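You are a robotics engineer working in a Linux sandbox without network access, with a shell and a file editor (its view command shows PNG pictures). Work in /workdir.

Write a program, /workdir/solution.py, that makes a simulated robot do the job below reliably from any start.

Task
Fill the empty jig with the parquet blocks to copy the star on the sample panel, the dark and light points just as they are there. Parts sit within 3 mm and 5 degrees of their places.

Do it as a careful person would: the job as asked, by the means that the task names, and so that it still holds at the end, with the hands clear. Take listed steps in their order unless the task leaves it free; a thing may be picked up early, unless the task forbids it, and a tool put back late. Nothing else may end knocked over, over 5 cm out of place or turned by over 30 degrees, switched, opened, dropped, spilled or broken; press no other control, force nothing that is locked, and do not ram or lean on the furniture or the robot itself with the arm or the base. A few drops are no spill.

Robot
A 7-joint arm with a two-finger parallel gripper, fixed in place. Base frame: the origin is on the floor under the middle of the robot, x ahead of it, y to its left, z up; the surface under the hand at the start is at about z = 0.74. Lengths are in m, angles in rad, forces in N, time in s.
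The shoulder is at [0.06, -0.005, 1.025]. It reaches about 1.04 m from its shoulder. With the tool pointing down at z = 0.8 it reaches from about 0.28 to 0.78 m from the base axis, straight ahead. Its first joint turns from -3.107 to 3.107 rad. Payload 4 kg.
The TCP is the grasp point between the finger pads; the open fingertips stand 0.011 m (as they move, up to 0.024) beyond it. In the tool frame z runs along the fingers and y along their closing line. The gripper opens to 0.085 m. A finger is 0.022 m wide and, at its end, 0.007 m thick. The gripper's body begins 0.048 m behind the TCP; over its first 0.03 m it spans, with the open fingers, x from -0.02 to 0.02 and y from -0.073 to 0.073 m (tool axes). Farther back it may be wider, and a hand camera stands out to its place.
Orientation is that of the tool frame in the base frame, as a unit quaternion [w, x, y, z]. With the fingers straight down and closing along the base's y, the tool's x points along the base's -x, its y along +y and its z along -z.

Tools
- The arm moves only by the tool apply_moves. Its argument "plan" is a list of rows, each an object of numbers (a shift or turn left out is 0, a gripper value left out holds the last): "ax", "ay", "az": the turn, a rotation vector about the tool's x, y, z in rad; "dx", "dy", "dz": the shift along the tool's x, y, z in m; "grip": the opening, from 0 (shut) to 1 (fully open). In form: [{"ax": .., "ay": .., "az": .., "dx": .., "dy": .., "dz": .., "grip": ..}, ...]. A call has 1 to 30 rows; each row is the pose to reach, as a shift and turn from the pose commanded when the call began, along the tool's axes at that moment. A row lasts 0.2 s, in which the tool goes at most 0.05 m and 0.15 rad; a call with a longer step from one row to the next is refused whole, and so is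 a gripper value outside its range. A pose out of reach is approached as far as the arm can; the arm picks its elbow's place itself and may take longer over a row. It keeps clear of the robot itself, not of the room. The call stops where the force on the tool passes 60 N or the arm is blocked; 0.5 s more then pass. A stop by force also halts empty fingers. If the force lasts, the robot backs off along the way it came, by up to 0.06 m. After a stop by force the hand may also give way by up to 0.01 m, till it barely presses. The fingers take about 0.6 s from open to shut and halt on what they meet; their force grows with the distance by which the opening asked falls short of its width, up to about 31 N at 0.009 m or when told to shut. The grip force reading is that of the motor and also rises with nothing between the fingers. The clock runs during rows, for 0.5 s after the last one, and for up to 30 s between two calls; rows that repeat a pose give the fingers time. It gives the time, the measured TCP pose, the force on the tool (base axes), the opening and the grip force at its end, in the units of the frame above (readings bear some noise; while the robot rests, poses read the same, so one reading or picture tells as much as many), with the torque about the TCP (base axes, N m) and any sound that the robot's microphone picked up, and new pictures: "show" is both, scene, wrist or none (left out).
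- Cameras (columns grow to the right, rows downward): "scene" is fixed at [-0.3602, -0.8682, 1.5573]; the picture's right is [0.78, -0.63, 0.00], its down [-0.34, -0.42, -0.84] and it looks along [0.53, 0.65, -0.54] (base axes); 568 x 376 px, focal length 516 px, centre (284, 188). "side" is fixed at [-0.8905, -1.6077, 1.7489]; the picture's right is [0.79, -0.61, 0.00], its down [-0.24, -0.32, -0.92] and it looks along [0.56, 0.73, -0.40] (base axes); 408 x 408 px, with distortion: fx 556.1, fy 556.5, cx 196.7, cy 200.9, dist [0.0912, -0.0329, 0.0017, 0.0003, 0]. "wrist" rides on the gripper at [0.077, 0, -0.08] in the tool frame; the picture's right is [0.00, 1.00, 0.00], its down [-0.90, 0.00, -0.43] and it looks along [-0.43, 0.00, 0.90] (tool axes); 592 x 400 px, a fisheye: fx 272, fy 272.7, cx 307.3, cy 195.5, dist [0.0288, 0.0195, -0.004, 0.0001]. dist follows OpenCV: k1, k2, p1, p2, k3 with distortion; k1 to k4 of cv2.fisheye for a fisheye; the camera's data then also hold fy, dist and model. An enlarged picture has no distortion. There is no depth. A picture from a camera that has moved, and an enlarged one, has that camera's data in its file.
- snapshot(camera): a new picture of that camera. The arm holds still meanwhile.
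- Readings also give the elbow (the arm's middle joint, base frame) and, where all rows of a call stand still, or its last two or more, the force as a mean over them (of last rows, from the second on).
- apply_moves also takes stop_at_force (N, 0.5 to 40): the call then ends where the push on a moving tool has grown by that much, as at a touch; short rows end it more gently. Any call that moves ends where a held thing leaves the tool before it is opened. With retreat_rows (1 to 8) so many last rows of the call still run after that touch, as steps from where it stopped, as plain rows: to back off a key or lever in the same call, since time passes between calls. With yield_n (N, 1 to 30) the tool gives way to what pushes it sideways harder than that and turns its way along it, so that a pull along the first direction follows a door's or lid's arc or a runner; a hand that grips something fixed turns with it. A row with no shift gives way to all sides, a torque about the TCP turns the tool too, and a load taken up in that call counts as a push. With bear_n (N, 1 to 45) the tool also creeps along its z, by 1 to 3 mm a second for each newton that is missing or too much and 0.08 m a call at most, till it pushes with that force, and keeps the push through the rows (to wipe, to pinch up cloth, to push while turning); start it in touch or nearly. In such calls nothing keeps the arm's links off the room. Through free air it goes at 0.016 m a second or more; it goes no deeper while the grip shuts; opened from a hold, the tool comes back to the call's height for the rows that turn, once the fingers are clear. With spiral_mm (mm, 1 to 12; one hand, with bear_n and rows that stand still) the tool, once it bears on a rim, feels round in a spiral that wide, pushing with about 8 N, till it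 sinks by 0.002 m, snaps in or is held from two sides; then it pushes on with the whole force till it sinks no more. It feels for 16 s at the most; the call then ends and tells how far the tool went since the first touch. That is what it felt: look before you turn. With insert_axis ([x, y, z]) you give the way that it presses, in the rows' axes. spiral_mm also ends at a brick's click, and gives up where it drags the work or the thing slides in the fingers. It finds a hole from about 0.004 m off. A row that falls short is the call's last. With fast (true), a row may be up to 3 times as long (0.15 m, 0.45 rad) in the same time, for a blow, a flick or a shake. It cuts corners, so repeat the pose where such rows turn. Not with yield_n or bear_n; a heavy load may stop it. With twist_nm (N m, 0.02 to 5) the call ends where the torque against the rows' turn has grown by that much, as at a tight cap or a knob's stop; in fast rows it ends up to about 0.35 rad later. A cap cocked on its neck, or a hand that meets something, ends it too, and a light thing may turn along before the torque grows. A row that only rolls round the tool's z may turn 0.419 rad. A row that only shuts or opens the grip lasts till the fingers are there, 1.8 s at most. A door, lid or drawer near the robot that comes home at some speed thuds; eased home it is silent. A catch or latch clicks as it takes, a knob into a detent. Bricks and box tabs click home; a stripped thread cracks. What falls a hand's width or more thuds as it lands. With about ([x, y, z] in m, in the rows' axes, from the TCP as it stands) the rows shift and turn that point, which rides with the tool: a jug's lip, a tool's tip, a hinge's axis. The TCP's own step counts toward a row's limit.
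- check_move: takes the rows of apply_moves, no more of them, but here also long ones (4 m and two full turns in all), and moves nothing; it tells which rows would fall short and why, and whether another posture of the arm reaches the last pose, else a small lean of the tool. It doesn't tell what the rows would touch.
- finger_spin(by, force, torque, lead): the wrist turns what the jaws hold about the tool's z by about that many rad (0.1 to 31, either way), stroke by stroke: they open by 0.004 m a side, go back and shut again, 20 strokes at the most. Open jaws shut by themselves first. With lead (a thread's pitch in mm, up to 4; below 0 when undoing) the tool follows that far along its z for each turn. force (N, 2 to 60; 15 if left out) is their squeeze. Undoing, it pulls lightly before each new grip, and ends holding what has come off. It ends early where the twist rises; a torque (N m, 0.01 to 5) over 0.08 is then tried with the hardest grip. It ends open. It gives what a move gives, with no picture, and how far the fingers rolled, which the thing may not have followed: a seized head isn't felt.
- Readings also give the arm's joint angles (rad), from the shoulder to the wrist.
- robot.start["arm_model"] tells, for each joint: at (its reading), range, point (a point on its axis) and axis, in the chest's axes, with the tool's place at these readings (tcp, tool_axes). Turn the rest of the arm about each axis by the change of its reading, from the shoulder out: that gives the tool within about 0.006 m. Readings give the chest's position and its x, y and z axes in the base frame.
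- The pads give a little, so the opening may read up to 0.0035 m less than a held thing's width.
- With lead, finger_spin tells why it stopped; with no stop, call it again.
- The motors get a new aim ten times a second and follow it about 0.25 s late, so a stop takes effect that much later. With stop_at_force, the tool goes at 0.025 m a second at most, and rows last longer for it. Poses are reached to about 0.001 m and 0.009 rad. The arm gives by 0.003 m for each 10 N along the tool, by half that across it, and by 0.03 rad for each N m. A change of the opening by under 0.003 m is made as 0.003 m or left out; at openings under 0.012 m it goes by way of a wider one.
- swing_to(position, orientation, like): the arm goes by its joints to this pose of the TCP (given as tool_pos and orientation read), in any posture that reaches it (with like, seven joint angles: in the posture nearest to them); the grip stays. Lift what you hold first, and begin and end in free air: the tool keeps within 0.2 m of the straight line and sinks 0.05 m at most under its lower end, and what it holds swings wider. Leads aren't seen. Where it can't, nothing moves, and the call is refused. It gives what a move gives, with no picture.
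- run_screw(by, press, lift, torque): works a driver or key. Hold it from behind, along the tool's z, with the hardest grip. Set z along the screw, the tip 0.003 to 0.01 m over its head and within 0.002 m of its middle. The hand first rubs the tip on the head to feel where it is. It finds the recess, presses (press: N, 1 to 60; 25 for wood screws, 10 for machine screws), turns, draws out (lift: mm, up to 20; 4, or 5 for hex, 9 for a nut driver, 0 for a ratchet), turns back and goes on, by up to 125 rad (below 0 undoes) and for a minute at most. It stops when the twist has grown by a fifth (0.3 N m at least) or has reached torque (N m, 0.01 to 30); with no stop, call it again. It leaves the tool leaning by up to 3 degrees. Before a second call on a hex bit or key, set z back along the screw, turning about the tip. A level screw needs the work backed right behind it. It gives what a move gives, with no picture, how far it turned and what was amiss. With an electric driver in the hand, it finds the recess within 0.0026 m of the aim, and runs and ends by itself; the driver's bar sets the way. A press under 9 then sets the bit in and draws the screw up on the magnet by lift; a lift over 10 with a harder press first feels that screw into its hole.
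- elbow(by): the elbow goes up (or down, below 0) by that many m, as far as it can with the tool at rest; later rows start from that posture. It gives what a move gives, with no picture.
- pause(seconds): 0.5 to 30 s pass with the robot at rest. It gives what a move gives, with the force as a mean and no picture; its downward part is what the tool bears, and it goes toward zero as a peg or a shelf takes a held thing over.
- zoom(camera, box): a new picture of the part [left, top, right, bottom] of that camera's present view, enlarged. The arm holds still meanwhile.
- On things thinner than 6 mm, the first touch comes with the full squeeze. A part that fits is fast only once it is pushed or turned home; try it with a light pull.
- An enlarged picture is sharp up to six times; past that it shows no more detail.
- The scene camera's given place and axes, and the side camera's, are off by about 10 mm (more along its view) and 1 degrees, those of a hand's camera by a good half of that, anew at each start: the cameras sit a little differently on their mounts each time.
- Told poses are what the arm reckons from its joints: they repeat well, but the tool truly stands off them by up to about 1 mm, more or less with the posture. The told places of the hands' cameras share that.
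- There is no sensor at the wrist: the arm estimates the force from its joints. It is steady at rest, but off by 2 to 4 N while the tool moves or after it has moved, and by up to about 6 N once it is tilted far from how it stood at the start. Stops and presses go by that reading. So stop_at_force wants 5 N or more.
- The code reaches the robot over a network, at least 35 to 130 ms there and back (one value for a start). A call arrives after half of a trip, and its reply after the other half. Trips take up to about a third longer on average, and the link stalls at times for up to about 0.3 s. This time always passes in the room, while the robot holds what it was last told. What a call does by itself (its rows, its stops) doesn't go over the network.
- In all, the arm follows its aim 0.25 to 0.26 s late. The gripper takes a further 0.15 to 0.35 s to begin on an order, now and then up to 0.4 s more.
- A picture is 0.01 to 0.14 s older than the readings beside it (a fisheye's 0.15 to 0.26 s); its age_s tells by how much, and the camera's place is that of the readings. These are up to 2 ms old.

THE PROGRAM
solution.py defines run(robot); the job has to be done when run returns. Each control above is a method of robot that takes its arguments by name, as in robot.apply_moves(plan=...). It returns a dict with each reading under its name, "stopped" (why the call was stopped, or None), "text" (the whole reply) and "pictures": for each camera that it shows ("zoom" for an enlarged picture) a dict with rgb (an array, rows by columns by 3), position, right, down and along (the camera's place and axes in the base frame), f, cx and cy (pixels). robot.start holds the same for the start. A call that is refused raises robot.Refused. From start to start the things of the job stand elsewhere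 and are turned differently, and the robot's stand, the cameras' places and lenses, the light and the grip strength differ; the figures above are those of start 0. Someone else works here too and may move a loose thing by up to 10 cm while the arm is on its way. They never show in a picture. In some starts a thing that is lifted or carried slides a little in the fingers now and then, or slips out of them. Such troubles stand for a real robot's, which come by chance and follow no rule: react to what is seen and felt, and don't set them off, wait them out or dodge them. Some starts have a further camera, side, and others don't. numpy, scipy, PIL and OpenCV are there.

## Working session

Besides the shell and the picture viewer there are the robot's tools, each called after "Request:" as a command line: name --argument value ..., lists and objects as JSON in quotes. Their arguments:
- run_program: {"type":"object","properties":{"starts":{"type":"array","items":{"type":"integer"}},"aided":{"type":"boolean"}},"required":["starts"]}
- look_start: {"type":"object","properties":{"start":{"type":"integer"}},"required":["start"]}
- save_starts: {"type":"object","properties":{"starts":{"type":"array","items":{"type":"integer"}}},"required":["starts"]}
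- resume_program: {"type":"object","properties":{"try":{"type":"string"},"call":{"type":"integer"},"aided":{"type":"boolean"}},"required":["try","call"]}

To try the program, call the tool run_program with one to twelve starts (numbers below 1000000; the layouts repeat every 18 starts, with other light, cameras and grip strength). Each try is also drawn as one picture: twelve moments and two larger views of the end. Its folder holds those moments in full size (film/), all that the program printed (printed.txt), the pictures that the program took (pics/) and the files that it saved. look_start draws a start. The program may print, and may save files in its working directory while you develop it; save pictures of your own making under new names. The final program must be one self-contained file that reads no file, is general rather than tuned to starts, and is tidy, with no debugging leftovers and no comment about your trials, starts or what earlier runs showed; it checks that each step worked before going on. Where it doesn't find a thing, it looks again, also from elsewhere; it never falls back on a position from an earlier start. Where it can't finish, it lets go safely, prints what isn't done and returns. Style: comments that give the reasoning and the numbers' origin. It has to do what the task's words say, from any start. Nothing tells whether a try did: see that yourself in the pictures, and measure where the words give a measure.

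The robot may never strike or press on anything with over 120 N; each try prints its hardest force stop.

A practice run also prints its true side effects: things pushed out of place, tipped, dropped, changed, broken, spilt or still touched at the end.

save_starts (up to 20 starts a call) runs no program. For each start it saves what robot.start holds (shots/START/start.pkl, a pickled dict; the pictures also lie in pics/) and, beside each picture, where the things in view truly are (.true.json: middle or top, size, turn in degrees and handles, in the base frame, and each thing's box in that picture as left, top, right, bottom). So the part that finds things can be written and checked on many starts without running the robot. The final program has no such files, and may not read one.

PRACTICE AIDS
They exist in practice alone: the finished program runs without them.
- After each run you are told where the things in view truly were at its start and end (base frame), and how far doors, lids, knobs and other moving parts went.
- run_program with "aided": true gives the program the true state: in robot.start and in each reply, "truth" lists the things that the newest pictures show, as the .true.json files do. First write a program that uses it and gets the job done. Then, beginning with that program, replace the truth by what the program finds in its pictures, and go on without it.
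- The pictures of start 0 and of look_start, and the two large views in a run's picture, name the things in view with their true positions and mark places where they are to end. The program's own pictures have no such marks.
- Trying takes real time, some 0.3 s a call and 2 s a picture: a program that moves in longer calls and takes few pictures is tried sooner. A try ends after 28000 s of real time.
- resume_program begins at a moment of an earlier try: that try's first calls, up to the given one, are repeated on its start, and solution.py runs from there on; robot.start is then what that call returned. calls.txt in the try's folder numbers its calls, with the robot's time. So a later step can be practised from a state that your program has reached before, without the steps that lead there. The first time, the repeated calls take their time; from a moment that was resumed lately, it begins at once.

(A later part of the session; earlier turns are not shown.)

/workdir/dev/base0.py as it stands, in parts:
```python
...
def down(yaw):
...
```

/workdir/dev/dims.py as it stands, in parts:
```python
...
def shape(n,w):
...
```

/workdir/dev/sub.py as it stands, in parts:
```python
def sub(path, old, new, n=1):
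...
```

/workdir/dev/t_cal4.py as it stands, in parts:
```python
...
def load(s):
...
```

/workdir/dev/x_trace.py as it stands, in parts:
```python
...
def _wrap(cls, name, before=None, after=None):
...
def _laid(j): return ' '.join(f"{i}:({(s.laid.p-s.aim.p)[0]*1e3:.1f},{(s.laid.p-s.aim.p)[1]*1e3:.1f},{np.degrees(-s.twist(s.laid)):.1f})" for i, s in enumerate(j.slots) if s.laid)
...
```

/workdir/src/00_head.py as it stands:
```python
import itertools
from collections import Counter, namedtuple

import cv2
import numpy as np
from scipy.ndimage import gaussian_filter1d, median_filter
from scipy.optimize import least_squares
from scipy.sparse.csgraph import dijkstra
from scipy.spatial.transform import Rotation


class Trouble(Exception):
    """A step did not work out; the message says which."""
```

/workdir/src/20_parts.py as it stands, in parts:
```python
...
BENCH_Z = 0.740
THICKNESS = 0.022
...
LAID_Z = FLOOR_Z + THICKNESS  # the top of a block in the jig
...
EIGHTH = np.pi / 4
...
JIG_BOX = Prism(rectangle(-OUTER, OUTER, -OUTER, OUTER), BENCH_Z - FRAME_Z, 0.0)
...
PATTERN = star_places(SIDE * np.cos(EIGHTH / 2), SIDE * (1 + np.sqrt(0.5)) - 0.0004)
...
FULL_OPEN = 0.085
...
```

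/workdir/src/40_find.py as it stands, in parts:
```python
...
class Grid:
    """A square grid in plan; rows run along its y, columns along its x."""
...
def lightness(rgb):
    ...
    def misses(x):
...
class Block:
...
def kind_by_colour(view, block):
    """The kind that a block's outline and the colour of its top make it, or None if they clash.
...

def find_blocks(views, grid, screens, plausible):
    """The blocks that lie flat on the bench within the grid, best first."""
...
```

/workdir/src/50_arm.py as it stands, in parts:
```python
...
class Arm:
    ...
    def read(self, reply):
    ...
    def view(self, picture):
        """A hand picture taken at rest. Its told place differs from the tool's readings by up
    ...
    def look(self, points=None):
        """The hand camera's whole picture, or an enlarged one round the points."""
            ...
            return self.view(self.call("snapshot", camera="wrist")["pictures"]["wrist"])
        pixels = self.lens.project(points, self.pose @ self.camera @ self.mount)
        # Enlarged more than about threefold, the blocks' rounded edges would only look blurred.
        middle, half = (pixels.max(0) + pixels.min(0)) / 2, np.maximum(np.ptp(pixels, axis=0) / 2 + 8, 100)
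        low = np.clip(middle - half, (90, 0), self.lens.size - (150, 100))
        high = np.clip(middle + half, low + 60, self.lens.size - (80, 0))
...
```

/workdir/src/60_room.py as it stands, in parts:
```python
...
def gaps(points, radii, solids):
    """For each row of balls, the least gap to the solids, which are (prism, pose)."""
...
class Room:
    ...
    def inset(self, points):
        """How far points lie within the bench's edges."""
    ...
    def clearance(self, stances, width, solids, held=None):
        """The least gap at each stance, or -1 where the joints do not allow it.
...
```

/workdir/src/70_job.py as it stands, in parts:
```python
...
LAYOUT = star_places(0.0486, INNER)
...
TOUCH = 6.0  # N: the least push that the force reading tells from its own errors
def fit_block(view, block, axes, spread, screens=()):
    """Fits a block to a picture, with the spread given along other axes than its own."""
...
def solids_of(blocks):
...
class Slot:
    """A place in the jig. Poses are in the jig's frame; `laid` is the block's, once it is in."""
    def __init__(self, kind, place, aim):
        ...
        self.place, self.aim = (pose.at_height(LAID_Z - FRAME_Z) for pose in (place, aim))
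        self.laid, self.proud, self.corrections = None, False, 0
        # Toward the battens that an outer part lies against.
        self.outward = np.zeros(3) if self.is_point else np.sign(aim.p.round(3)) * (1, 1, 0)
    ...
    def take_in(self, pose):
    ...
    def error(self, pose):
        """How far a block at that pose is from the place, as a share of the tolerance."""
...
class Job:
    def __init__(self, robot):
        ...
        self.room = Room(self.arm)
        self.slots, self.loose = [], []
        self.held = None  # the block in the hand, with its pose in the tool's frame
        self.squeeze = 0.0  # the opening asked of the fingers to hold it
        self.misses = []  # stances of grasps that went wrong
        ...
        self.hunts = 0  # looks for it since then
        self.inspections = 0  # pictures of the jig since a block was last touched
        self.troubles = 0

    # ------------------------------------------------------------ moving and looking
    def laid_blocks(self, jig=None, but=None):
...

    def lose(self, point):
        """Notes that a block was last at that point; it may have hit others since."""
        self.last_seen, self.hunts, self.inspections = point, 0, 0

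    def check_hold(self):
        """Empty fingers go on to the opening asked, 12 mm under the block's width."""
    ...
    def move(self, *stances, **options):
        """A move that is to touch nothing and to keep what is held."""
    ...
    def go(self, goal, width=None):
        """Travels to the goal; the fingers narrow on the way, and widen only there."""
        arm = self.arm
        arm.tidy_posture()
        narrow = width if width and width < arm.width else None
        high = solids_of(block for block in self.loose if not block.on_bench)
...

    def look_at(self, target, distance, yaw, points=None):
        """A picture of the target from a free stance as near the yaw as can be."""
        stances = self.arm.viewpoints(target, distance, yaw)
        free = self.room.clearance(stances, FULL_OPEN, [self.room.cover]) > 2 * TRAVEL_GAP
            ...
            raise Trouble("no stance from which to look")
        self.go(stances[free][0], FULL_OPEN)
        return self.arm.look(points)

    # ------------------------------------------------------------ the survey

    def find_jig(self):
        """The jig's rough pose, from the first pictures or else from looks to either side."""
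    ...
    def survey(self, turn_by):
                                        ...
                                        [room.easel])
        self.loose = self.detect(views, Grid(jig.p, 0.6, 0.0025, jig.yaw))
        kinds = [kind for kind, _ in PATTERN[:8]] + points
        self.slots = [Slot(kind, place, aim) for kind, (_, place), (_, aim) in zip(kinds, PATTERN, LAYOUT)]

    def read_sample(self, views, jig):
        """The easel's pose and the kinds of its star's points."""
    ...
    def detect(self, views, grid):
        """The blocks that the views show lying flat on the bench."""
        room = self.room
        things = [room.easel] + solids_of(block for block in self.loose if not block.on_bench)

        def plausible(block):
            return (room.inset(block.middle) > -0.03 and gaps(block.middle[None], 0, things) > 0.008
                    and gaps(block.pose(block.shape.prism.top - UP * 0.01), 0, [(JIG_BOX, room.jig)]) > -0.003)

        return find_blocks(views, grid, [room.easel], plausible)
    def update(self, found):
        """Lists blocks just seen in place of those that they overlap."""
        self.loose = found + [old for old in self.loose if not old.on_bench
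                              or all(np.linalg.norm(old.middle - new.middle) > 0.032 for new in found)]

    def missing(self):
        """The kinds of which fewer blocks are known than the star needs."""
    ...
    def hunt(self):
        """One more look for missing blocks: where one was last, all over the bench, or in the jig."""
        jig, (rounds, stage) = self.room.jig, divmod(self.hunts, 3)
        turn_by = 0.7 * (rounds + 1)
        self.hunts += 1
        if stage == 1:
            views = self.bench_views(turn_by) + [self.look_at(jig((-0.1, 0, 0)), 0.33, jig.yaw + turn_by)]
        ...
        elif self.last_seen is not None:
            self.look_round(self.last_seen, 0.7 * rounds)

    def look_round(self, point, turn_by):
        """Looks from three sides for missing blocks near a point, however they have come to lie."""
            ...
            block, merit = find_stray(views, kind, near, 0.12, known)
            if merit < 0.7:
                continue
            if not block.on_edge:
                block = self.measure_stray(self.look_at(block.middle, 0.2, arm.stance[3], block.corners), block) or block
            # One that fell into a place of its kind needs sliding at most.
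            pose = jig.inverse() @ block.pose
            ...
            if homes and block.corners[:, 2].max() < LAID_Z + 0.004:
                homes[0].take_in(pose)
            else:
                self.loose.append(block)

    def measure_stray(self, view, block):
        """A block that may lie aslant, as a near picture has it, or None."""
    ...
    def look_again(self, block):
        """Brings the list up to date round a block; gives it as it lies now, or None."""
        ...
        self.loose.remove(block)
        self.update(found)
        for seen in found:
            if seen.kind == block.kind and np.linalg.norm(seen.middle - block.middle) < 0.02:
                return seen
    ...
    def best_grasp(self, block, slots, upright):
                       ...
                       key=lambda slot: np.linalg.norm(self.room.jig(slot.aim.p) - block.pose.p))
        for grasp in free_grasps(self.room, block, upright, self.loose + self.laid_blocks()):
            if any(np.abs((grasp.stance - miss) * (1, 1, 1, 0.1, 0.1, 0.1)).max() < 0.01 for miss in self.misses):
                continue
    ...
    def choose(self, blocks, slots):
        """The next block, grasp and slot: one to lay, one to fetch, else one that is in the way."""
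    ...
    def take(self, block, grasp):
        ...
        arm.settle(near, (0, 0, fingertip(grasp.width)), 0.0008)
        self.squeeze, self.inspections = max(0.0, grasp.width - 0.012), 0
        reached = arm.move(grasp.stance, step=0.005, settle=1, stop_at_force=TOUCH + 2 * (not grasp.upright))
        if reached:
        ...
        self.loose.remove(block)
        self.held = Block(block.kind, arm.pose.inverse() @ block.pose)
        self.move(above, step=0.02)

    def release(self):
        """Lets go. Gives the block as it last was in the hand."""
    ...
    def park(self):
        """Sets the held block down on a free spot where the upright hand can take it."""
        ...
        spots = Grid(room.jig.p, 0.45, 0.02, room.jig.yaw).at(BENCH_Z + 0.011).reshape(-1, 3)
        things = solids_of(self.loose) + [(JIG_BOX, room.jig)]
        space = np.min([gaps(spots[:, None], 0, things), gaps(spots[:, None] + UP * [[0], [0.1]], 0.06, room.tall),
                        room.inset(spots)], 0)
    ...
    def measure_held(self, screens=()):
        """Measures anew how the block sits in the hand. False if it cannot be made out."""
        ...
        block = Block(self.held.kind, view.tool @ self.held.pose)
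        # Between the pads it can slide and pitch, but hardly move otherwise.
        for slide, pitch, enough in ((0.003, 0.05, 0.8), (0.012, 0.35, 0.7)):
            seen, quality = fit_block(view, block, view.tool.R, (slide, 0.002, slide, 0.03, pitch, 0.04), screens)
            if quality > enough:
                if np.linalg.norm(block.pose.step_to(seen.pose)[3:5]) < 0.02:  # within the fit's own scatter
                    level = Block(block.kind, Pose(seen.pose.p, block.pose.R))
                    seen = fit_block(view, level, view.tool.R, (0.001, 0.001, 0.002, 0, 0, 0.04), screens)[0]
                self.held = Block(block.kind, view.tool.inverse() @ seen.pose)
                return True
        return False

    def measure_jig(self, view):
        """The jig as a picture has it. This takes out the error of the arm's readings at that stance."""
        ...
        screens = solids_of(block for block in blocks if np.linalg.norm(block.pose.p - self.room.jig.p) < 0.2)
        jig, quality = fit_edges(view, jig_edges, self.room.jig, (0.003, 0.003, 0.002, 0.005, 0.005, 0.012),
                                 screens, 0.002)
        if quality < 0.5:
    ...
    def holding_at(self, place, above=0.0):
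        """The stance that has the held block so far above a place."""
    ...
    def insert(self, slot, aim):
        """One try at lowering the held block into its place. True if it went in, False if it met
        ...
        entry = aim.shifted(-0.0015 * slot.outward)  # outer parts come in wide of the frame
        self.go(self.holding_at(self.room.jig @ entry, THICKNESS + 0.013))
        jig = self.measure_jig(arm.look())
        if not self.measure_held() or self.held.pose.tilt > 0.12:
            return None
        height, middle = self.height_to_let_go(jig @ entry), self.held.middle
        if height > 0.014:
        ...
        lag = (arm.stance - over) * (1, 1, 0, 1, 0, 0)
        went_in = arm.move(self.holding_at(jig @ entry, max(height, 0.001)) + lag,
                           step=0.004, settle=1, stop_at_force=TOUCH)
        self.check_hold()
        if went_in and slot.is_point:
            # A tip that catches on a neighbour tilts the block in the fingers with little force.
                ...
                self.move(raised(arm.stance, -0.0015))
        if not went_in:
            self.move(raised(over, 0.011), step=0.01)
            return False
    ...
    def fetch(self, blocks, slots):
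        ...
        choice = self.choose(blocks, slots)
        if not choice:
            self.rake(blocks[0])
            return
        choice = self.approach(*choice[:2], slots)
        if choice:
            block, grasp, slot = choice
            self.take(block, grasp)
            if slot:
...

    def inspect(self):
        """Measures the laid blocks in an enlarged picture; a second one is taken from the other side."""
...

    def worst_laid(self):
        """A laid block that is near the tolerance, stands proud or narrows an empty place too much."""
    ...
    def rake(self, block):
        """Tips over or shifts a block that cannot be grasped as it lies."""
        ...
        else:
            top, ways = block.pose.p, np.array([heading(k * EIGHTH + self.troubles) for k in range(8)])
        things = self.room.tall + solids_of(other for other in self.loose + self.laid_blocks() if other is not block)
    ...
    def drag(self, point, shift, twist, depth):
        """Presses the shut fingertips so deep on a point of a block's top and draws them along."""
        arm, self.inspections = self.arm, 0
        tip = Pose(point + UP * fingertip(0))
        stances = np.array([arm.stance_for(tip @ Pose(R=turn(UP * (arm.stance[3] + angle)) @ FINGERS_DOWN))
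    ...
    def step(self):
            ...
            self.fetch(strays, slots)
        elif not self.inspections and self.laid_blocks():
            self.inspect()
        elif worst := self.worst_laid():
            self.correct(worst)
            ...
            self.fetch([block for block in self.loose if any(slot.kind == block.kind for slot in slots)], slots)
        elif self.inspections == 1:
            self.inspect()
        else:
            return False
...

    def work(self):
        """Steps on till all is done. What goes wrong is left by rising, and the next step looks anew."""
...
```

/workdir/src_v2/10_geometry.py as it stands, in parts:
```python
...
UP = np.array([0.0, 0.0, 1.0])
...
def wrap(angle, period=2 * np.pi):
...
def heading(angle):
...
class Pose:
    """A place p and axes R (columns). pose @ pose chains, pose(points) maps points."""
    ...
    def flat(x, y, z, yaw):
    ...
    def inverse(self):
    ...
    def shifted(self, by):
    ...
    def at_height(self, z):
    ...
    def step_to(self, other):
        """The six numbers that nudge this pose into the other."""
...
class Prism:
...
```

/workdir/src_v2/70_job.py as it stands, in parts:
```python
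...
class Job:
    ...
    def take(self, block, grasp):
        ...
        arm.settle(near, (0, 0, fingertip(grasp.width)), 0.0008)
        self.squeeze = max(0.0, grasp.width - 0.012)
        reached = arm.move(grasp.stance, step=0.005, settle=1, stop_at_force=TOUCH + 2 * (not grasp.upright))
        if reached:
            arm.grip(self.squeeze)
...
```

```bash
cd /workdir && cat dev/t_trace.py dev/st.py dev/lib.py dev/x_trace.py dev/sub.py dev/t_held3.py; ls runs | tail -20; df -h . | tail -1
```

```text
exec(open('/workdir/dev/st.py').read())
TH=float(sys.argv[1])
def trace_top(view, block):
    edges = block.shape.edges_seen(UP, 1.0)
    pose = block.pose
    for reach in (0.005, 0.0015):
        scan = EdgeScan(view, pose, edges, reach, trim=0.009)
        if len(scan.points) < 12: return pose, 0.0
        s=scan.slope
        peak=np.zeros(s.shape,bool); peak[:,1:-1]=(s[:,1:-1]>=s[:,:-2])&(s[:,1:-1]>s[:,2:])
        peak&=scan.strength>TH
        ok=peak.any(1); idx=s.shape[1]-1-peak[:,::-1].argmax(1)
        found=scan.offsets[idx][ok]; g=scan.gradient(pose)[ok][:,[0,1,5]]
        px=view.pixel_size(pose.p)
        x=np.zeros(3)
        for sc in (3.0,0.6):
            x=least_squares(lambda x:np.r_[g@x-found,x/(0.005,0.005,0.1)],x,loss='cauchy',f_scale=sc,x_scale=(1e-3,1e-3,0.03)).x
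        pose=pose@Pose.flat(x[0],x[1],0,x[2])
    return pose,float((np.abs(g@x-found)*px<0.0006).sum()/len(ok))
def inspections(d,arm,jig):
    for n,p in enumerate(d['pics']):
        if p.get('dist') is not None or p['world']['held'] or not any(l for k,l in p['world']['laid']): continue
        v=pview(arm,p)
        if v.sees(jig(JIG_BOX.top*0.8)).all() and v.pose.p[2]>0.98: yield n,p,v
if __name__=='__main__':
  for run in sys.argv[2:]:
    d,arm,jig=state(run); rows={}
    for n,p,v in inspections(d,arm,jig):
        L=[(i,Block(k,jig@Pose(*l))) for i,(k,l) in enumerate(p['world']['laid']) if l]
        J,q=fit_edges(v,jig_edges,jig,(0.003,0.003,0.002,0.005,0.005,0.012),[b.solid for i,b in L],0.002)
        for i,b in L:
            pose,q=trace_top(v,Block(b.kind,J@jig.inverse()@b.pose)); pose=J.inverse()@pose
            rows.setdefault(i,[]).append((n,*((pose.p-LAYOUT[i][1].p)[:2]*1e3),np.degrees(wrap(pose.yaw-LAYOUT[i][1].yaw,b.shape.period)),q))
    print(run)
    for i,r in sorted(rows.items()):
        r=np.array(r); dd=np.linalg.norm(np.diff(r[:,1:3],axis=0),axis=1)
        print(i,d['slots'][i][0][0],'minq %.2f'%r[:,4].min(),'first',r[0,1:4].round(1),'last',r[-1,1:4].round(1),'steps',' '.join(f'{x:.1f}' for x in dd))
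exec(open('/workdir/dev/lib.py').read())
np.set_printoptions(precision=2,suppress=True,linewidth=200)
def state(run):
    d=pickle.load(open(f'/workdir/runs/{run}/state.pkl','rb'))
    arm=Arm(FakeRobot(d['start'])); arm.mount=Pose(*d['mount']); arm.balance=d['balance']
    return d,arm,Pose(*d['jig'])
def big(v,sc): return cv2.resize(bgr(v),None,fx=sc,fy=sc,interpolation=cv2.INTER_CUBIC)
def alledges(prism): return list(zip(prism.top,np.roll(prism.top,-1,0)))+list(zip(prism.foot,np.roll(prism.foot,-1,0)))+list(zip(prism.top,prism.foot))
def pview(arm,pic):
    if 'read' in pic: arm.pose=Pose(*pic['read']); arm.width=pic['width']
    return arm.view(pic)
import glob,pickle,sys,json,time
sys.path.insert(0,'/workdir/dev'); from mont import mont
for f in sorted(glob.glob('/workdir/src/*.py')): exec(compile(open(f).read(),f,'exec'))
def truth(s):
    th={}
    for f in glob.glob(f'/workdir/shots/{s%18}/pics/*.true.json'):
        for t in json.load(open(f))['things']: th[(t['name'],tuple(t['centre']))]=t
    out=[]
    for t in th.values():
        k={'oak square':'square','oak triangle':'triangle','walnut diamond':'dark','maple diamond':'light'}[t['name']]
        out.append((k,Pose.flat(*t['centre'][:2],0.762,np.radians(t['yaw']+(90 if k in('dark','light') else 0)))))
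    return out
def bgr(v): return np.ascontiguousarray(v.rgb[:,:,::-1].clip(0,255).astype(np.uint8))
def draw(im,v,prism,pose,col=(0,255,0),tops=False):
    for a,b in prism.edges_seen(pose.inverse()(v.pose.p),tops):
        u=v.project(pose(np.linspace(a,b,8)))
        if np.abs(u).max()<3000: cv2.polylines(im,[(u*16).round().astype(np.int32)],False,col,1,cv2.LINE_AA,4)
def surveys():
    out={}
    for f in glob.glob('/workdir/runs/00[678]_start*/survey.pkl'):
        s=int(f.split('start')[1].split('/')[0]); out[s]=f
    return dict(sorted(out.items()))
class FakeRobot:
    def __init__(s,start): s.start=start
def draw(im,v,prism,pose,col=(0,255,0),sc=1,feet=True):
    ed=prism.edges_seen(pose.inverse()(v.pose.p),1e-9) if feet else list(zip(prism.top,np.roll(prism.top,-1,0)))
    draw_edges(im,v,ed,pose,col,sc)
def draw_edges(im,v,ed,pose,col=(0,255,0),sc=1):
    for a,b in ed:
        u=(v.project(pose(np.linspace(a,b,8)))+0.5)*sc-0.5
        if np.abs(u).max()<3000*sc: cv2.polylines(im,[(u*16).round().astype(np.int32)],False,col,1,cv2.LINE_AA,4)


# ---- development trace
import time as _time, pickle as _pickle, traceback as _tb, builtins as _b
np.set_printoptions(precision=2, suppress=True, linewidth=200)
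_log = open('trace.txt', 'w'); _calls = [0]; _pics = []; _J = []
def _p(*a): print(f'[{_calls[0]}|p{len(_pics)}]', *a, file=_log, flush=True)
def _mm(pose, ref=None):
    if ref is not None: pose = ref.inverse() @ pose
    return f'{pose.p*1e3} y{np.degrees(pose.yaw):.2f} t{np.degrees(pose.tilt):.2f}'
def _world(j): return dict(loose=[(b.kind,b.pose.p,b.pose.R) for b in j.loose], laid=[(s.kind, s.laid and (s.laid.p, s.laid.R)) for s in j.slots], held=j.held and (j.held.kind,j.held.pose.p,j.held.pose.R))
class _Robot:
    def __init__(s, r): s._r = r; s.start = r.start
    def __getattr__(s, n):
        f = getattr(s._r, n)
        if not callable(f) or n == 'Refused': return f
        def g(**k):
            rep = f(**k); _calls[0] += 1
            if n in ('snapshot', 'zoom'): _pics.append(dict(list(rep['pictures'].values())[0], read=(_J[0].arm.pose.p,_J[0].arm.pose.R), width=_J[0].arm.width, call=_calls[0], world=_world(_J[0])))
            elif n not in ('apply_moves', 'elbow'): _p(n, k, np.array(rep.get('joint angles', [])))
            if rep.get('stopped'): _p('STOPPED', rep['stopped'][:75], 'at', np.array(rep['tool_pos'])*1e3, 'F', rep['force'], 'w', rep['width'])
            if 'sound' in rep['text'].lower() or 'heard' in rep['text'].lower(): _p('SOUND', [l for l in rep['text'].split('\n') if 'sound' in l.lower() or 'heard' in l.lower()])
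            return rep
        return g
def _wrap(cls, name, before=None, after=None):
    f = getattr(cls, name, None)
    if f is None: return
    def g(self, *a, **k):
        if before: _p(name, '>', before(self, *a, **k))
        try: r = f(self, *a, **k)
        except Trouble as e:
            if name == 'step': _p(name, 'TROUBLE', e)
            raise
        if after: _p(name, '<', after(self, r, *a, **k))
        return r
    setattr(cls, name, g)
_q = [0]; _qs = []
_fe = fit_edges
def fit_edges(*a, **k):
    r = _fe(*a, **k); _q[0] = round(r[1], 2); _qs.append(_q[0]); return r
_fs = find_stray
def find_stray(views, kind, near, *a):
    b, m = _fs(views, kind, near, *a); _p('find_stray <', f'{m:.2f}', _bl(_J[0], b)); return b, m
def _bl(j, b): return b and f"{b.kind}@{j.room.jig.inverse()(b.pose.p)[:2]*1e3}" + ('' if b.on_bench else f' z{b.pose.p[2]*1e3:.1f} t{np.degrees(b.pose.tilt):.1f}')
def _laid(j): return ' '.join(f"{i}:({(s.laid.p-s.aim.p)[0]*1e3:.1f},{(s.laid.p-s.aim.p)[1]*1e3:.1f},{np.degrees(-s.twist(s.laid)):.1f})" for i, s in enumerate(j.slots) if s.laid)
_wrap(Job, 'survey', after=lambda j, r, *a: f"n={len(j.loose)} {''.join(sorted(b.kind[0] for b in j.loose))} jig {_mm(j.room.jig)} mount {Pose().step_to(j.arm.mount)*1e3} easel {_mm(j.room.easel[1]@EASEL_FRAME.inverse(), j.room.jig)} {''.join(s.kind[0] for s in j.slots[8:])} {np.array(j.room.bounds)}")
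_wrap(Job, 'hunt', before=lambda j: f"{j.hunts} {j.missing()} {j.last_seen is not None and j.room.jig.inverse()(j.last_seen)[:2]*1e3}", after=lambda j, r: f"{j.missing()} n={len(j.loose)}")
_wrap(Job, 'look_again', after=lambda j, r, b: f"{_bl(j,b)} -> {r and round(float(1e3*np.linalg.norm(b.pose.p-r.pose.p)),1)} n={len(j.loose)}")
_wrap(Job, 'measure_stray', after=lambda j, r, v, b: f"q{_q[0]} {_bl(j,r)}")
_wrap(Job,'step')
_wrap(Job,'insert',after=lambda j,r,s,a: f'{r} aim {(a.p-s.aim.p)[:2]*1e3} F{j.arm.force}')
_wrap(Job, 'take', before=lambda j, b, g: f"{_bl(j,b)} c{g.cost:.2f} up{g.upright} st{g.stance} open{g.opening*1e3:.0f}", after=lambda j, r, b, g: f"w{j.arm.width*1e3:.1f} held {_mm(j.held.pose)}")
_wrap(Job, 'park', after=lambda j, r: _bl(j, j.loose[-1]))
_wrap(Job, 'measure_held', after=lambda j, r, *a: f"{r} q{_q[0]} {_mm(j.held.pose)} w{j.arm.width*1e3:.1f}")
_wrap(Job, 'measure_jig', after=lambda j, r, v: (f"q{_q[0]} {j.room.jig.step_to(r)*1e3}", _qs.clear())[0])
_wrap(Job, 'lay', before=lambda j, s: f"slot {j.slots.index(s)} {s.kind}", after=lambda j, r, s: f"{bool(s.laid)} " + (f"{(s.laid.p-s.aim.p)[:2]*1e3} {np.degrees(-s.twist(s.laid)):.2f}" if s.laid else ''))
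_wrap(Job, 'inspect', after=lambda j, r, *a: f"{_laid(j)} minq {min(_qs, default=1)} err {max([s.error(s.laid) for s in j.slots if s.laid], default=0):.2f}" + (f" H {np.array([getattr(s,'height',0) for s in j.slots])*1e3}" if j.inspections > 1 else ''))
_wrap(Job, 'correct', before=lambda j, s: f"slot {j.slots.index(s)} err {s.error(s.laid):.2f} proud {s.proud} to {(j.best_fit(s).p-s.aim.p)[:2]*1e3}")
_wrap(Job, 'rake', before=lambda j, b: _bl(j, b))
_wrap(Job, 'drag', before=lambda j, p, s, t, d: f"{j.room.jig.inverse()(p)*1e3} by {(s@j.room.jig.R)*1e3} tw {t:.3f}")
_wrap(Arm, 'settle', after=lambda a, r, g, p, t, **k: f"{r} miss {(pose_of(g)(p)-a.pose(p))*1e3} F{a.force}")
_init = Job.__init__
def _ji(self, r): _init(self, r); _J.append(self)
Job.__init__ = _ji
_run = run
def run(robot):
    t = _time.time()
    try: _run(_Robot(robot))
    except Exception:
        _p(_tb.format_exc()); print(_tb.format_exc()[-700:])
    j = _J[0]
    _pickle.dump(dict(pics=_pics, mount=(j.arm.mount.p, j.arm.mount.R), balance=j.arm.balance, jig=j.room.jig and (j.room.jig.p, j.room.jig.R), start=robot.start,
                      slots=[(s.kind, s.laid and (s.laid.p, s.laid.R)) for s in j.slots]), open('state.pkl', 'wb'))
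    print('laid', sum(bool(s.laid) for s in j.slots), 'calls', _calls[0], 'pics', len(_pics), 'secs', round(_time.time() - t))
def sub(path, old, new, n=1):
    path='/workdir/'+path; s=open(path).read(); assert s.count(old)==n,(path,old,s.count(old)); open(path,'w').write(s.replace(old,new))
exec(open('/workdir/dev/st.py').read())
def nominal(h):
    # centred and squared between the pads
    return h
for run in sys.argv[1:]:
    d,arm,jig=state(run); out=[]
    for n,p in enumerate(d['pics']):
        w=p['world']
        if p.get('dist') is not None or not w['held']: continue
        v=pview(arm,p); k,hp,hR=w['held']; h=Pose(hp,hR)
        if d['pics'][n-1].get('dist') is None or (d['pics'][n-2]['world']['held'] and d['pics'][n-2].get('dist') is None): continue
        per=np.pi/8; h=Pose((hp[0],0,hp[2]),turn(UP*round(h.yaw/per)*per)@FINGERS_DOWN)
        b=Block(k,v.tool@h); r=[]
        for sp in ((0.003,0.0008,0.003,0.01,0.05,0.015),(0.012,0.0008,0.012,0.01,0.35,0.015)):
            s,q=fit_block(v,b,v.tool.R,sp); dd=v.tool.inverse()@s.pose
            r.append(np.r_[(dd.p-h.p)*1e3,turn_vector(dd.R@h.R.T)*1e3,q])
        flag='*' if np.abs(r[0][:3]-r[1][:3]).max()>0.5 or r[1][6]<0.9 else ''
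        out.append(r[1])
        if flag: print(run,n+1,k,r[0],r[1])
    out=np.array(out); print(run,len(out),'median',np.median(out,0),'mad',1.5*np.median(np.abs(out-np.median(out,0)),0))
008_start17
008_start18
009_start0
010_start0
011_start1
011_start2
011_start5
011_start9
012_start0
012_start1
012_start2
012_start3
013_start0
013_start1
013_start2
013_start5
014_start22
014_start23
014_start24
014_start25
/dev/vda        252G  3.4G   78G   5% /
```

```bash
cd /workdir && rm -rf src_v3 && cp -r src src_v3 && cat > /tmp/e1.py <<'EOF'
import sys; sys.path.insert(0,'/workdir/dev')
from sub import sub
J='src/70_job.py'
# --- state
sub(J,'''        self.slots, self.loose = [], []
''','''        self.slots, self.loose = [], []
        self.doubtful = []  # what was last seen beyond the number of blocks that there are
''')
sub(J,'''        self.inspections = 0  # pictures of the jig since a block was last touched
        self.troubles = 0
''','''        self.due = []  # slots whose blocks may have moved since they were measured
        self.inspections = 0  # looks at all laid blocks since one was last touched
        self.steps = self.troubles = 0
''')
sub(J,'''    def lose(self, point):
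        """Notes that a block was last at that point; it may have hit others since."""
        self.last_seen, self.hunts, self.inspections = point, 0, 0
''','''    def disturb(self, slots):
        self.due, self.inspections = self.due + slots, 0

    def lose(self, point):
        """Notes that a block was last at that point; it may have hit others since."""
        self.last_seen, self.hunts = point, 0
        self.disturb(self.slots)
''')
sub(J,'''    def look_at(self, target, distance, yaw, points=None):
        """A picture of the target from a free stance as near the yaw as can be."""
        stances''','''    def face(self, target, distance, yaw):
        """Goes to a free stance that shows the target, as near the yaw as can be."""
        stances''')
sub(J,'''        self.go(stances[free][0], FULL_OPEN)
        return self.arm.look(points)
''','''        self.go(stances[free][0], FULL_OPEN)

    def look_at(self, target, distance, yaw, points=None):
        self.face(target, distance, yaw)
        return self.arm.look(points)
''')
sub(J,'''        self.loose = self.detect(views, Grid(jig.p, 0.6, 0.0025, jig.yaw))
        kinds = [kind for kind, _ in PATTERN[:8]] + points
        self.slots = [Slot(kind, place, aim) for kind, (_, place), (_, aim) in zip(kinds, PATTERN, LAYOUT)]
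''','''        kinds = [kind for kind, _ in PATTERN[:8]] + points
        self.slots = [Slot(kind, place, aim) for kind, (_, place), (_, aim) in zip(kinds, PATTERN, LAYOUT)]
        self.update(self.detect(views, Grid(jig.p, 0.6, 0.0025, jig.yaw)))
''')
sub(J,'''        things = [room.easel] + solids_of(block for block in self.loose if not block.on_bench)

        def plausible(block):
            return (room.inset(block.middle) > -0.03 and gaps(block.middle[None], 0, things) > 0.008
                    and gaps(block.pose(block.shape.prism.top - UP * 0.01), 0, [(JIG_BOX, room.jig)]) > -0.003)
''','''        jig = [(JIG_BOX, room.jig)]
        things = jig + [room.easel] + solids_of(block for block in self.loose if not block.on_bench)

        def plausible(block):
            return (room.inset(block.middle) > 0 and gaps(block.middle[None], 0, things) > 0.008
                    and gaps(block.pose(block.shape.prism.top - UP * 0.01), 0, jig) > -0.003)
''')
sub(J,'''        """Lists blocks just seen in place of those that they overlap."""
        self.loose = found + [old for old in self.loose if not old.on_bench
                              or all(np.linalg.norm(old.middle - new.middle) > 0.032 for new in found)]
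''','''        """Lists blocks just seen in place of those that they overlap. One too many of a kind
        is either mistaken or has been moved there, and is only kept clear of."""
        self.doubtful = []
        for new in found:
            under = [old for old in self.loose if old.on_bench and np.linalg.norm(old.middle - new.middle) < 0.032]
            if new.kind in [old.kind for old in under] + self.missing():
                self.loose = [new] + [old for old in self.loose if old not in under]
            elif not under:
                self.doubtful.append(new)
''')
sub(J,'''        jig, (rounds, stage) = self.room.jig, divmod(self.hunts, 3)
        turn_by = 0.7 * (rounds + 1)
        self.hunts += 1
''','''        jig, stage = self.room.jig, self.hunts % 3
        turn_by = wrap(0.7 * self.steps, np.pi / 2)  # never twice from the same side
        self.hunts += 1
''')
sub(J,'''            self.look_round(self.last_seen, 0.7 * rounds)
''','''            self.look_round(self.last_seen, turn_by)
''')
sub(J,'''            if merit < 0.7:
                continue
            if not block.on_edge:
                block = self.measure_stray(self.look_at(block.middle, 0.2, arm.stance[3], block.corners), block) or block
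''','''            # A block on edge has a small outline, which fits by chance more easily.
            if merit < (0.72 if block.on_edge else 0.62):
                continue
            block = self.measure_stray(self.look_at(block.middle, 0.2, arm.stance[3], block.corners), block)
            if not block:
                continue
''')
sub(J,'''                homes[0].take_in(pose)
''','''                homes[0].take_in(pose)
                self.disturb(homes[:1])
''')
sub(J,'''        self.update(found)
        for seen in found:
''','''        self.update(sorted(found, key=lambda seen: np.linalg.norm(seen.middle - block.middle)))
        for seen in self.loose:
''')
sub(J,'''self.loose + self.laid_blocks()):
            if any(np.abs''','''self.loose + self.doubtful + self.laid_blocks()):
            if any(np.abs''')
# --- take
sub(J,'''        self.squeeze, self.inspections = max(0.0, grasp.width - 0.012), 0
''','''        self.squeeze = max(0.0, grasp.width - 0.012)
        self.disturb([] if block.on_bench else self.slots)
''')
sub(J,'''        self.held = Block(block.kind, arm.pose.inverse() @ block.pose)
        self.move(above, step=0.02)
''','''        self.held = Block(block.kind, pose_of(grasp.stance).inverse() @ block.pose)  # the pads centre it
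        loose = arm.move(raised(grasp.stance, 0.01), step=0.005, stop_at_force=2 * TOUCH)
        self.check_hold()
        if not loose:
            self.misses.append(grasp.stance)
            self.lose(self.release().middle)
            raise Trouble("what the fingers held would not come up")
        self.move(above, step=0.02)
''')
sub(J,'''        things = solids_of(self.loose) + [(JIG_BOX, room.jig)]
''','''        things = solids_of(self.loose + self.doubtful) + [(JIG_BOX, room.jig)]
''')
# --- measure_held
sub(J,'''        # Between the pads it can slide and pitch, but hardly move otherwise.
        for slide, pitch, enough in ((0.003, 0.05, 0.8), (0.012, 0.35, 0.7)):
            seen, quality = fit_block(view, block, view.tool.R, (slide, 0.002, slide, 0.03, pitch, 0.04), screens)
            if quality > enough:
                if np.linalg.norm(block.pose.step_to(seen.pose)[3:5]) < 0.02:  # within the fit's own scatter
                    level = Block(block.kind, Pose(seen.pose.p, block.pose.R))
                    seen = fit_block(view, level, view.tool.R, (0.001, 0.001, 0.002, 0, 0, 0.04), screens)[0]
                self.held = Block(block.kind, view.tool.inverse() @ seen.pose)
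                return True
        return False
''','''        # Between the pads it can slide and pitch, but hardly move otherwise. A wide search
        # may settle on the wrong edges, so it comes last.
        for sunk, slide, pitch in ((0, 0.003, 0.05), (0.005, 0.005, 0.08), (0, 0.008, 0.15), (0, 0.012, 0.35)):
            guess = Block(block.kind, block.pose.shifted(sunk * view.tool.R[:, 2]))
            seen, quality = fit_block(view, guess, view.tool.R, (slide, 0.0008, slide, 0.01, pitch, 0.015), screens)
            if quality > 0.8:
                if np.linalg.norm(block.pose.step_to(seen.pose)[3:5]) < 0.025:  # within the fit's own scatter
                    level = Block(block.kind, Pose(seen.pose.p, block.pose.R))
                    seen = fit_block(view, level, view.tool.R, (0.001, 0.0005, 0.002, 0, 0, 0.01), screens)[0]
                self.held = Block(block.kind, view.tool.inverse() @ seen.pose)
                return True
        return False
''')
sub(J,'''self.room.jig, (0.003, 0.003, 0.002, 0.005, 0.005, 0.012),
''','''self.room.jig, (0.002, 0.002, 0.0005, 0.002, 0.002, 0.004),
''')
sub(J,'''        self.go(self.holding_at(self.room.jig @ entry, THICKNESS + 0.013))
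        jig = self.measure_jig(arm.look())
        if not self.measure_held() or self.held.pose.tilt > 0.12:
            return None
''','''        # Turned askew, the block's edges cannot be mistaken for those of the pattern below.
        hover = self.holding_at(self.room.jig @ entry, THICKNESS + 0.013)
        askew = hover + np.outer((0.35, -0.35), (0, 0, 0, 1, 0, 0))
        self.go(askew[self.room.clearance(askew, arm.width, []).argmax()])
        if not self.measure_held() or self.held.pose.tilt > 0.12:
            return None
        self.move(self.holding_at(self.room.jig @ entry, THICKNESS + 0.013), settle=1)
        jig = self.measure_jig(arm.look())
''')
sub(J,'''        went_in = arm.move(self.holding_at(jig @ entry, max(height, 0.001)) + lag,
                           step=0.004, settle=1, stop_at_force=TOUCH)
        self.check_hold()
''','''        down = self.holding_at(jig @ entry, max(height, 0.001)) + lag
        arm.move(down, step=0.004, settle=1, stop_at_force=TOUCH)
        self.check_hold()
        went_in = arm.pose.p[2] < down[2] + 0.003
''')
sub(J,'''        if not went_in:
            self.move(raised(over''','''        self.disturb([slot] if went_in else self.slots)
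        if not went_in:
            self.move(raised(over''')
sub(J,'''        if not choice:
            self.rake(blocks[0])
            return
''','''        if not choice:
            self.face(blocks[0].middle, 0.22, self.arm.stance[3])
            block = self.look_again(blocks[0])
            if block and not self.choose([block], slots):
                self.rake(block)
            return
''')
# --- inspect
s=open('/workdir/'+J).read()
a=s.index('    def inspect(self):'); b=s.index('    def worst_laid(self):')
s=s[:a]+'''    def inspect(self, slots):
        """Measures the blocks in these slots; a second look at all of them is from the other side."""
        arm, jig, again = self.arm, self.room.jig, self.inspections > 0
        yaw = jig.yaw + np.pi / 2 * round((arm.stance[3] - jig.yaw) / (np.pi / 2)) + np.pi * again
        whole = self.look_at(jig.p, 0.27, yaw, jig(JIG_BOX.top * 1.05))
        jig = self.measure_jig(whole)
        eye, frame = jig.inverse()(whole.pose.p), lightness(whole.colour_at(jig(JIG_BOX.top * 0.93)))
        self.due, self.inspections = [], self.inspections + (slots is self.slots)
        for slot in [slot for slot in self.slots if slot.laid and slot in slots]:
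            block = Block(slot.kind, jig @ slot.laid)
            block.pose, quality = trace_top(arm.look(block.corners), block)
            # Neighbours outline an empty place as well; its floor is grey and darker than maple.
            pale = lightness(whole.colour_at(block.pose(slot.shape.prism.top * 0.4))) > frame
            if quality < 0.4 or kind_by_colour(whole, block) != slot.kind or (slot.kind == "light" and not pale):
                slot.laid = None
                self.lose(block.middle)
                raise Trouble(f"a {slot.kind} block is not in its place")
            before = slot.laid
            slot.take_in(jig.inverse() @ block.pose)
            if again:
                # A top that stands too high seems to move against the camera.
                base, shift = (slot.seen_from - eye)[:2], slot.laid.p - before.p
                slot.height = eye[2] * (shift[:2] @ base) / max(base @ base, 0.06 ** 2)
                slot.proud = slot.height > 0.003
                slot.laid = slot.laid.shifted(-shift / 2)
            slot.seen_from = eye

'''+s[b:]
open('/workdir/'+J,'w').write(s)
sub(J,'''        self.laid, self.proud, self.corrections = None, False, 0
''','''        self.laid, self.seen_from, self.proud, self.corrections = None, None, False, 0
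''')
sub(J,'''heading(k * EIGHTH + self.troubles)''','''heading(k * EIGHTH + self.steps)''')
sub(J,'''        arm, self.inspections = self.arm, 0
        tip =''','''        arm = self.arm
        self.disturb(self.slots)
        tip =''')
sub(J,'''        elif not self.inspections and self.laid_blocks():
            self.inspect()
''','''        elif any(slot.laid for slot in self.due):
            self.inspect(self.due)
''')
sub(J,'''        elif self.inspections == 1:
            self.inspect()
''','''        elif self.inspections < 2:
            self.inspect(self.slots)
''')
s=open('/workdir/'+J).read()
a=s.index('    def work(self):')
s=s[:a]+'''    def draw_back(self):
        """Rises straight up clear of the blocks, without pulling on anything that the fingers caught."""
        stance = self.arm.stance
        if stance[2] < LAID_Z + 0.06:
            self.arm.move(at_height(stance, LAID_Z + 0.065), step=0.005, stop_at_force=3 * TOUCH)

    def work(self):
        """Steps on till all is done. What goes wrong is left by rising, and the next step looks anew."""
        while self.steps < 250:  # 35 steps do when nothing goes wrong
            self.steps += 1
            try:
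                self.check_hold()
                if not self.step():
                    return
            except Trouble as trouble:
                self.troubles += 1
                if self.troubles > 25:
                    raise
                print(f"Setback: {trouble}.")
                self.draw_back()

    def leave(self):
        """Sets down what is still held, if need be on whatever lies below, and draws the hand back."""
        with contextlib.suppress(Trouble):
            if self.held:
                self.park()
        with contextlib.suppress(Trouble):
            if self.held:
                self.arm.move(at_height(self.arm.stance, BENCH_Z + THICKNESS), step=0.005, stop_at_force=TOUCH)
                self.release()
        with contextlib.suppress(Trouble):
            self.draw_back()

    def faults(self):
        """What is not done, in words."""
        if not self.slots:
            return ["no block is laid"]
        faults = [f"a {slot.kind} block is " + ("off its place" if slot.laid else "not laid")
                  for slot in self.slots if not slot.laid or slot.proud or slot.error(slot.laid) > 1]
        return faults or ["the last check was not made"] * (self.inspections < 2)


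def run(robot):
    job = Job(robot)
    try:
        job.work()
    except Trouble as trouble:
        print(f"Giving up: {trouble}.")
    job.leave()
    faults = job.faults()
    print("Not done: " + "; ".join(faults) + "." if faults else "Done: all sixteen blocks lie in their places.")
'''
open('/workdir/'+J,'w').write(s)
sub('src/00_head.py','import itertools\n','import contextlib\nimport itertools\n')
sub('src/50_arm.py','''        pixels = self.lens.project(points, self.pose @ self.camera @ self.mount)
        # Enlarged more than about threefold, the blocks' rounded edges would only look blurred.
        middle, half = (pixels.max(0) + pixels.min(0)) / 2, np.maximum(np.ptp(pixels, axis=0) / 2 + 8, 100)
''','''        self.lens.pose = self.pose @ self.camera @ self.mount
        pixels = self.lens.project(points)
        # In less than a field of 90 mm, the blocks' rounded edges would only look blurred.
        least = max(50, 0.045 / self.lens.pixel_size(points.mean(0)))
        middle, half = (pixels.max(0) + pixels.min(0)) / 2, np.maximum(np.ptp(pixels, axis=0) / 2 + 8, least)
''')
sub('src/40_find.py','''def find_blocks(views''','''def trace_top(view, block):
    """The pose of a level block among others and the share of its outline that was found.

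    Its neighbours' edges run close beside its own, so the first edge from within is taken.
    """
    edges, pose = block.shape.edges_seen(UP, 1.0), block.pose
    for reach in (0.005, 0.0015):
        scan = EdgeScan(view, pose, edges, reach, trim=0.009)
        if len(scan.points) < 12:
            return pose, 0.0
        slope = scan.slope
        is_edge = (slope[:, 1:-1] >= slope[:, :-2]) & (slope[:, 1:-1] > slope[:, 2:]) & (scan.strength[:, 1:-1] > 0.7)
        hit = is_edge.any(1)
        found, gradient = scan.offsets[-2 - is_edge[hit, ::-1].argmax(1)], scan.gradient(pose)[hit][:, [0, 1, 5]]
        pixel, x = view.pixel_size(pose.p), np.zeros(3)
        for scatter in (1.5, 0.3):  # mm
            x = least_squares(lambda x: np.r_[(gradient @ x - found) * pixel * 1e3, x / (0.01, 0.01, 0.2)], x,
                              loss="cauchy", f_scale=scatter, x_scale=(1e-3, 1e-3, 0.03)).x
        pose = pose @ Pose.flat(x[0], x[1], 0, x[2])
    return pose, float((np.abs(gradient @ x - found) * pixel < 0.0006).sum() / len(hit))


def find_blocks(views''')
sub('dev/x_trace.py','''def _bl(j, b)''','''_tt = trace_top
def trace_top(v, b):
    r = _tt(v, b); _qs.append(round(r[1], 2)); return r
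def _bl(j, b)''')
sub('dev/x_trace.py','''_wrap(Job, 'inspect', after=lambda j, r, *a: f"{_laid(j)} minq {min(_qs, default=1)} err''','''_wrap(Job, 'inspect', after=lambda j, r, due: f"{_laid(j, due)} minq {min(_qs, default=1)} err''')
sub('dev/x_trace.py','''def _laid(j): return''','''def _laid(j, due): return''')
sub('dev/x_trace.py','''for i, s in enumerate(j.slots) if s.laid)
_wrap(Job, 'survey\'''','''for i, s in enumerate(j.slots) if s.laid and s in due)
_wrap(Job, 'survey\'''')
sub('dev/x_trace.py','''n={len(j.loose)}")
_wrap(Job, 'measure_stray\'''','''n={len(j.loose)} {[_bl(j,x) for x in j.doubtful] or ''}")
_wrap(Job, 'measure_stray\'''')
EOF
python3 /tmp/e1.py && dev/build.sh dev/x_trace.py && python3 dev/lint.py; python3 - <<'EOF'
import json,glob,collections
for s in range(18):
    th={}
    for f in glob.glob(f'/workdir/shots/{s}/pics/*.true.json'):
        for t in json.load(open(f))['things']: th[(t['name'],tuple(t['centre']))]=t
    print(s,dict(collections.Counter(k[0] for k in th)))
EOF
```

```text
unused local eye in edges_seen
unused local pixel in edges_seen
unused local size in star_places
unused local tip in finger_balls
unused local side in finger_balls
unused local pose in gradient
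unused local ridge in find_jig
unused local mount in misses
unused local jig in misses
unused local eye in star_edges
unused local pixel in star_edges
unused local top in star_edges
unused local view in find_easel
unused local panel in read_points
unused local both in find_bench
unused local image in genexpr
unused local mat in footprints
unused local tops in outline_matches
unused local image in find_blocks
unused local root in __init__
unused local unit in __init__
unused local mask in distances
unused local turns in viewpoints
unused local outward in viewpoints
unused local rolls in grasp_options
unused local jig in laid_blocks
unused local but in laid_blocks
unused local turn_by in bench_views
unused local yaw in look_round
unused local way in look_round
unused local tip in drag
unused local at_hand in step
unused local r in lambda
unused local a in lambda
unused local r in lambda
unused local v in lambda
unused local b in lambda
unused local r in lambda
unused local b in lambda
unused local g in lambda
unused local r in lambda
unused local a in lambda
unused local v in lambda
unused local j in lambda
unused local r in lambda
unused local r in lambda
unused local d in lambda
unused local t in lambda
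unused local k in lambda
unused globals ['_b']
unknown attrs set() unused attrs {'share_seen'}
long lines [740, 835, 859, 1076, 1178, 1179, 1923, 1931, 1933, 1934, 1959, 1960, 1961, 1962, 1963, 1967, 1971, 1972, 1973, 1987, 1989]
0 {'walnut diamond': 4, 'maple diamond': 4, 'oak triangle': 4, 'oak square': 4}
1 {'walnut diamond': 4, 'maple diamond': 4, 'oak triangle': 4, 'oak square': 4}
2 {'walnut diamond': 4, 'maple diamond': 4, 'oak triangle': 4, 'oak square': 4}
3 {'walnut diamond': 4, 'maple diamond': 4, 'oak triangle': 4, 'oak square': 4}
4 {'walnut diamond': 4, 'maple diamond': 4, 'oak triangle': 4, 'oak square': 4}
5 {'walnut diamond': 4, 'maple diamond': 4, 'oak triangle': 4, 'oak square': 4}
6 {'walnut diamond': 4, 'maple diamond': 4, 'oak triangle': 4, 'oak square': 4}
7 {'walnut diamond': 4, 'maple diamond': 4, 'oak triangle': 4, 'oak square': 4}
8 {'walnut diamond': 4, 'maple diamond': 4, 'oak triangle': 4, 'oak square': 4}
9 {'walnut diamond': 4, 'maple diamond': 4, 'oak triangle': 4, 'oak square': 4}
10 {'walnut diamond': 4, 'maple diamond': 4, 'oak triangle': 4, 'oak square': 4}
11 {'walnut diamond': 4, 'maple diamond': 4, 'oak triangle': 4, 'oak square': 4}
12 {'walnut diamond': 4, 'maple diamond': 4, 'oak triangle': 4, 'oak square': 4}
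13 {'walnut diamond': 4, 'maple diamond': 4, 'oak triangle': 4, 'oak square': 4}
14 {'walnut diamond': 4, 'maple diamond': 4, 'oak triangle': 4, 'oak square': 4}
15 {'walnut diamond': 4, 'maple diamond': 4, 'oak triangle': 4, 'oak square': 4}
16 {'walnut diamond': 4, 'maple diamond': 4, 'oak triangle': 4, 'oak square': 4}
17 {'walnut diamond': 4, 'maple diamond': 4, 'oak triangle': 4, 'oak square': 4}
```

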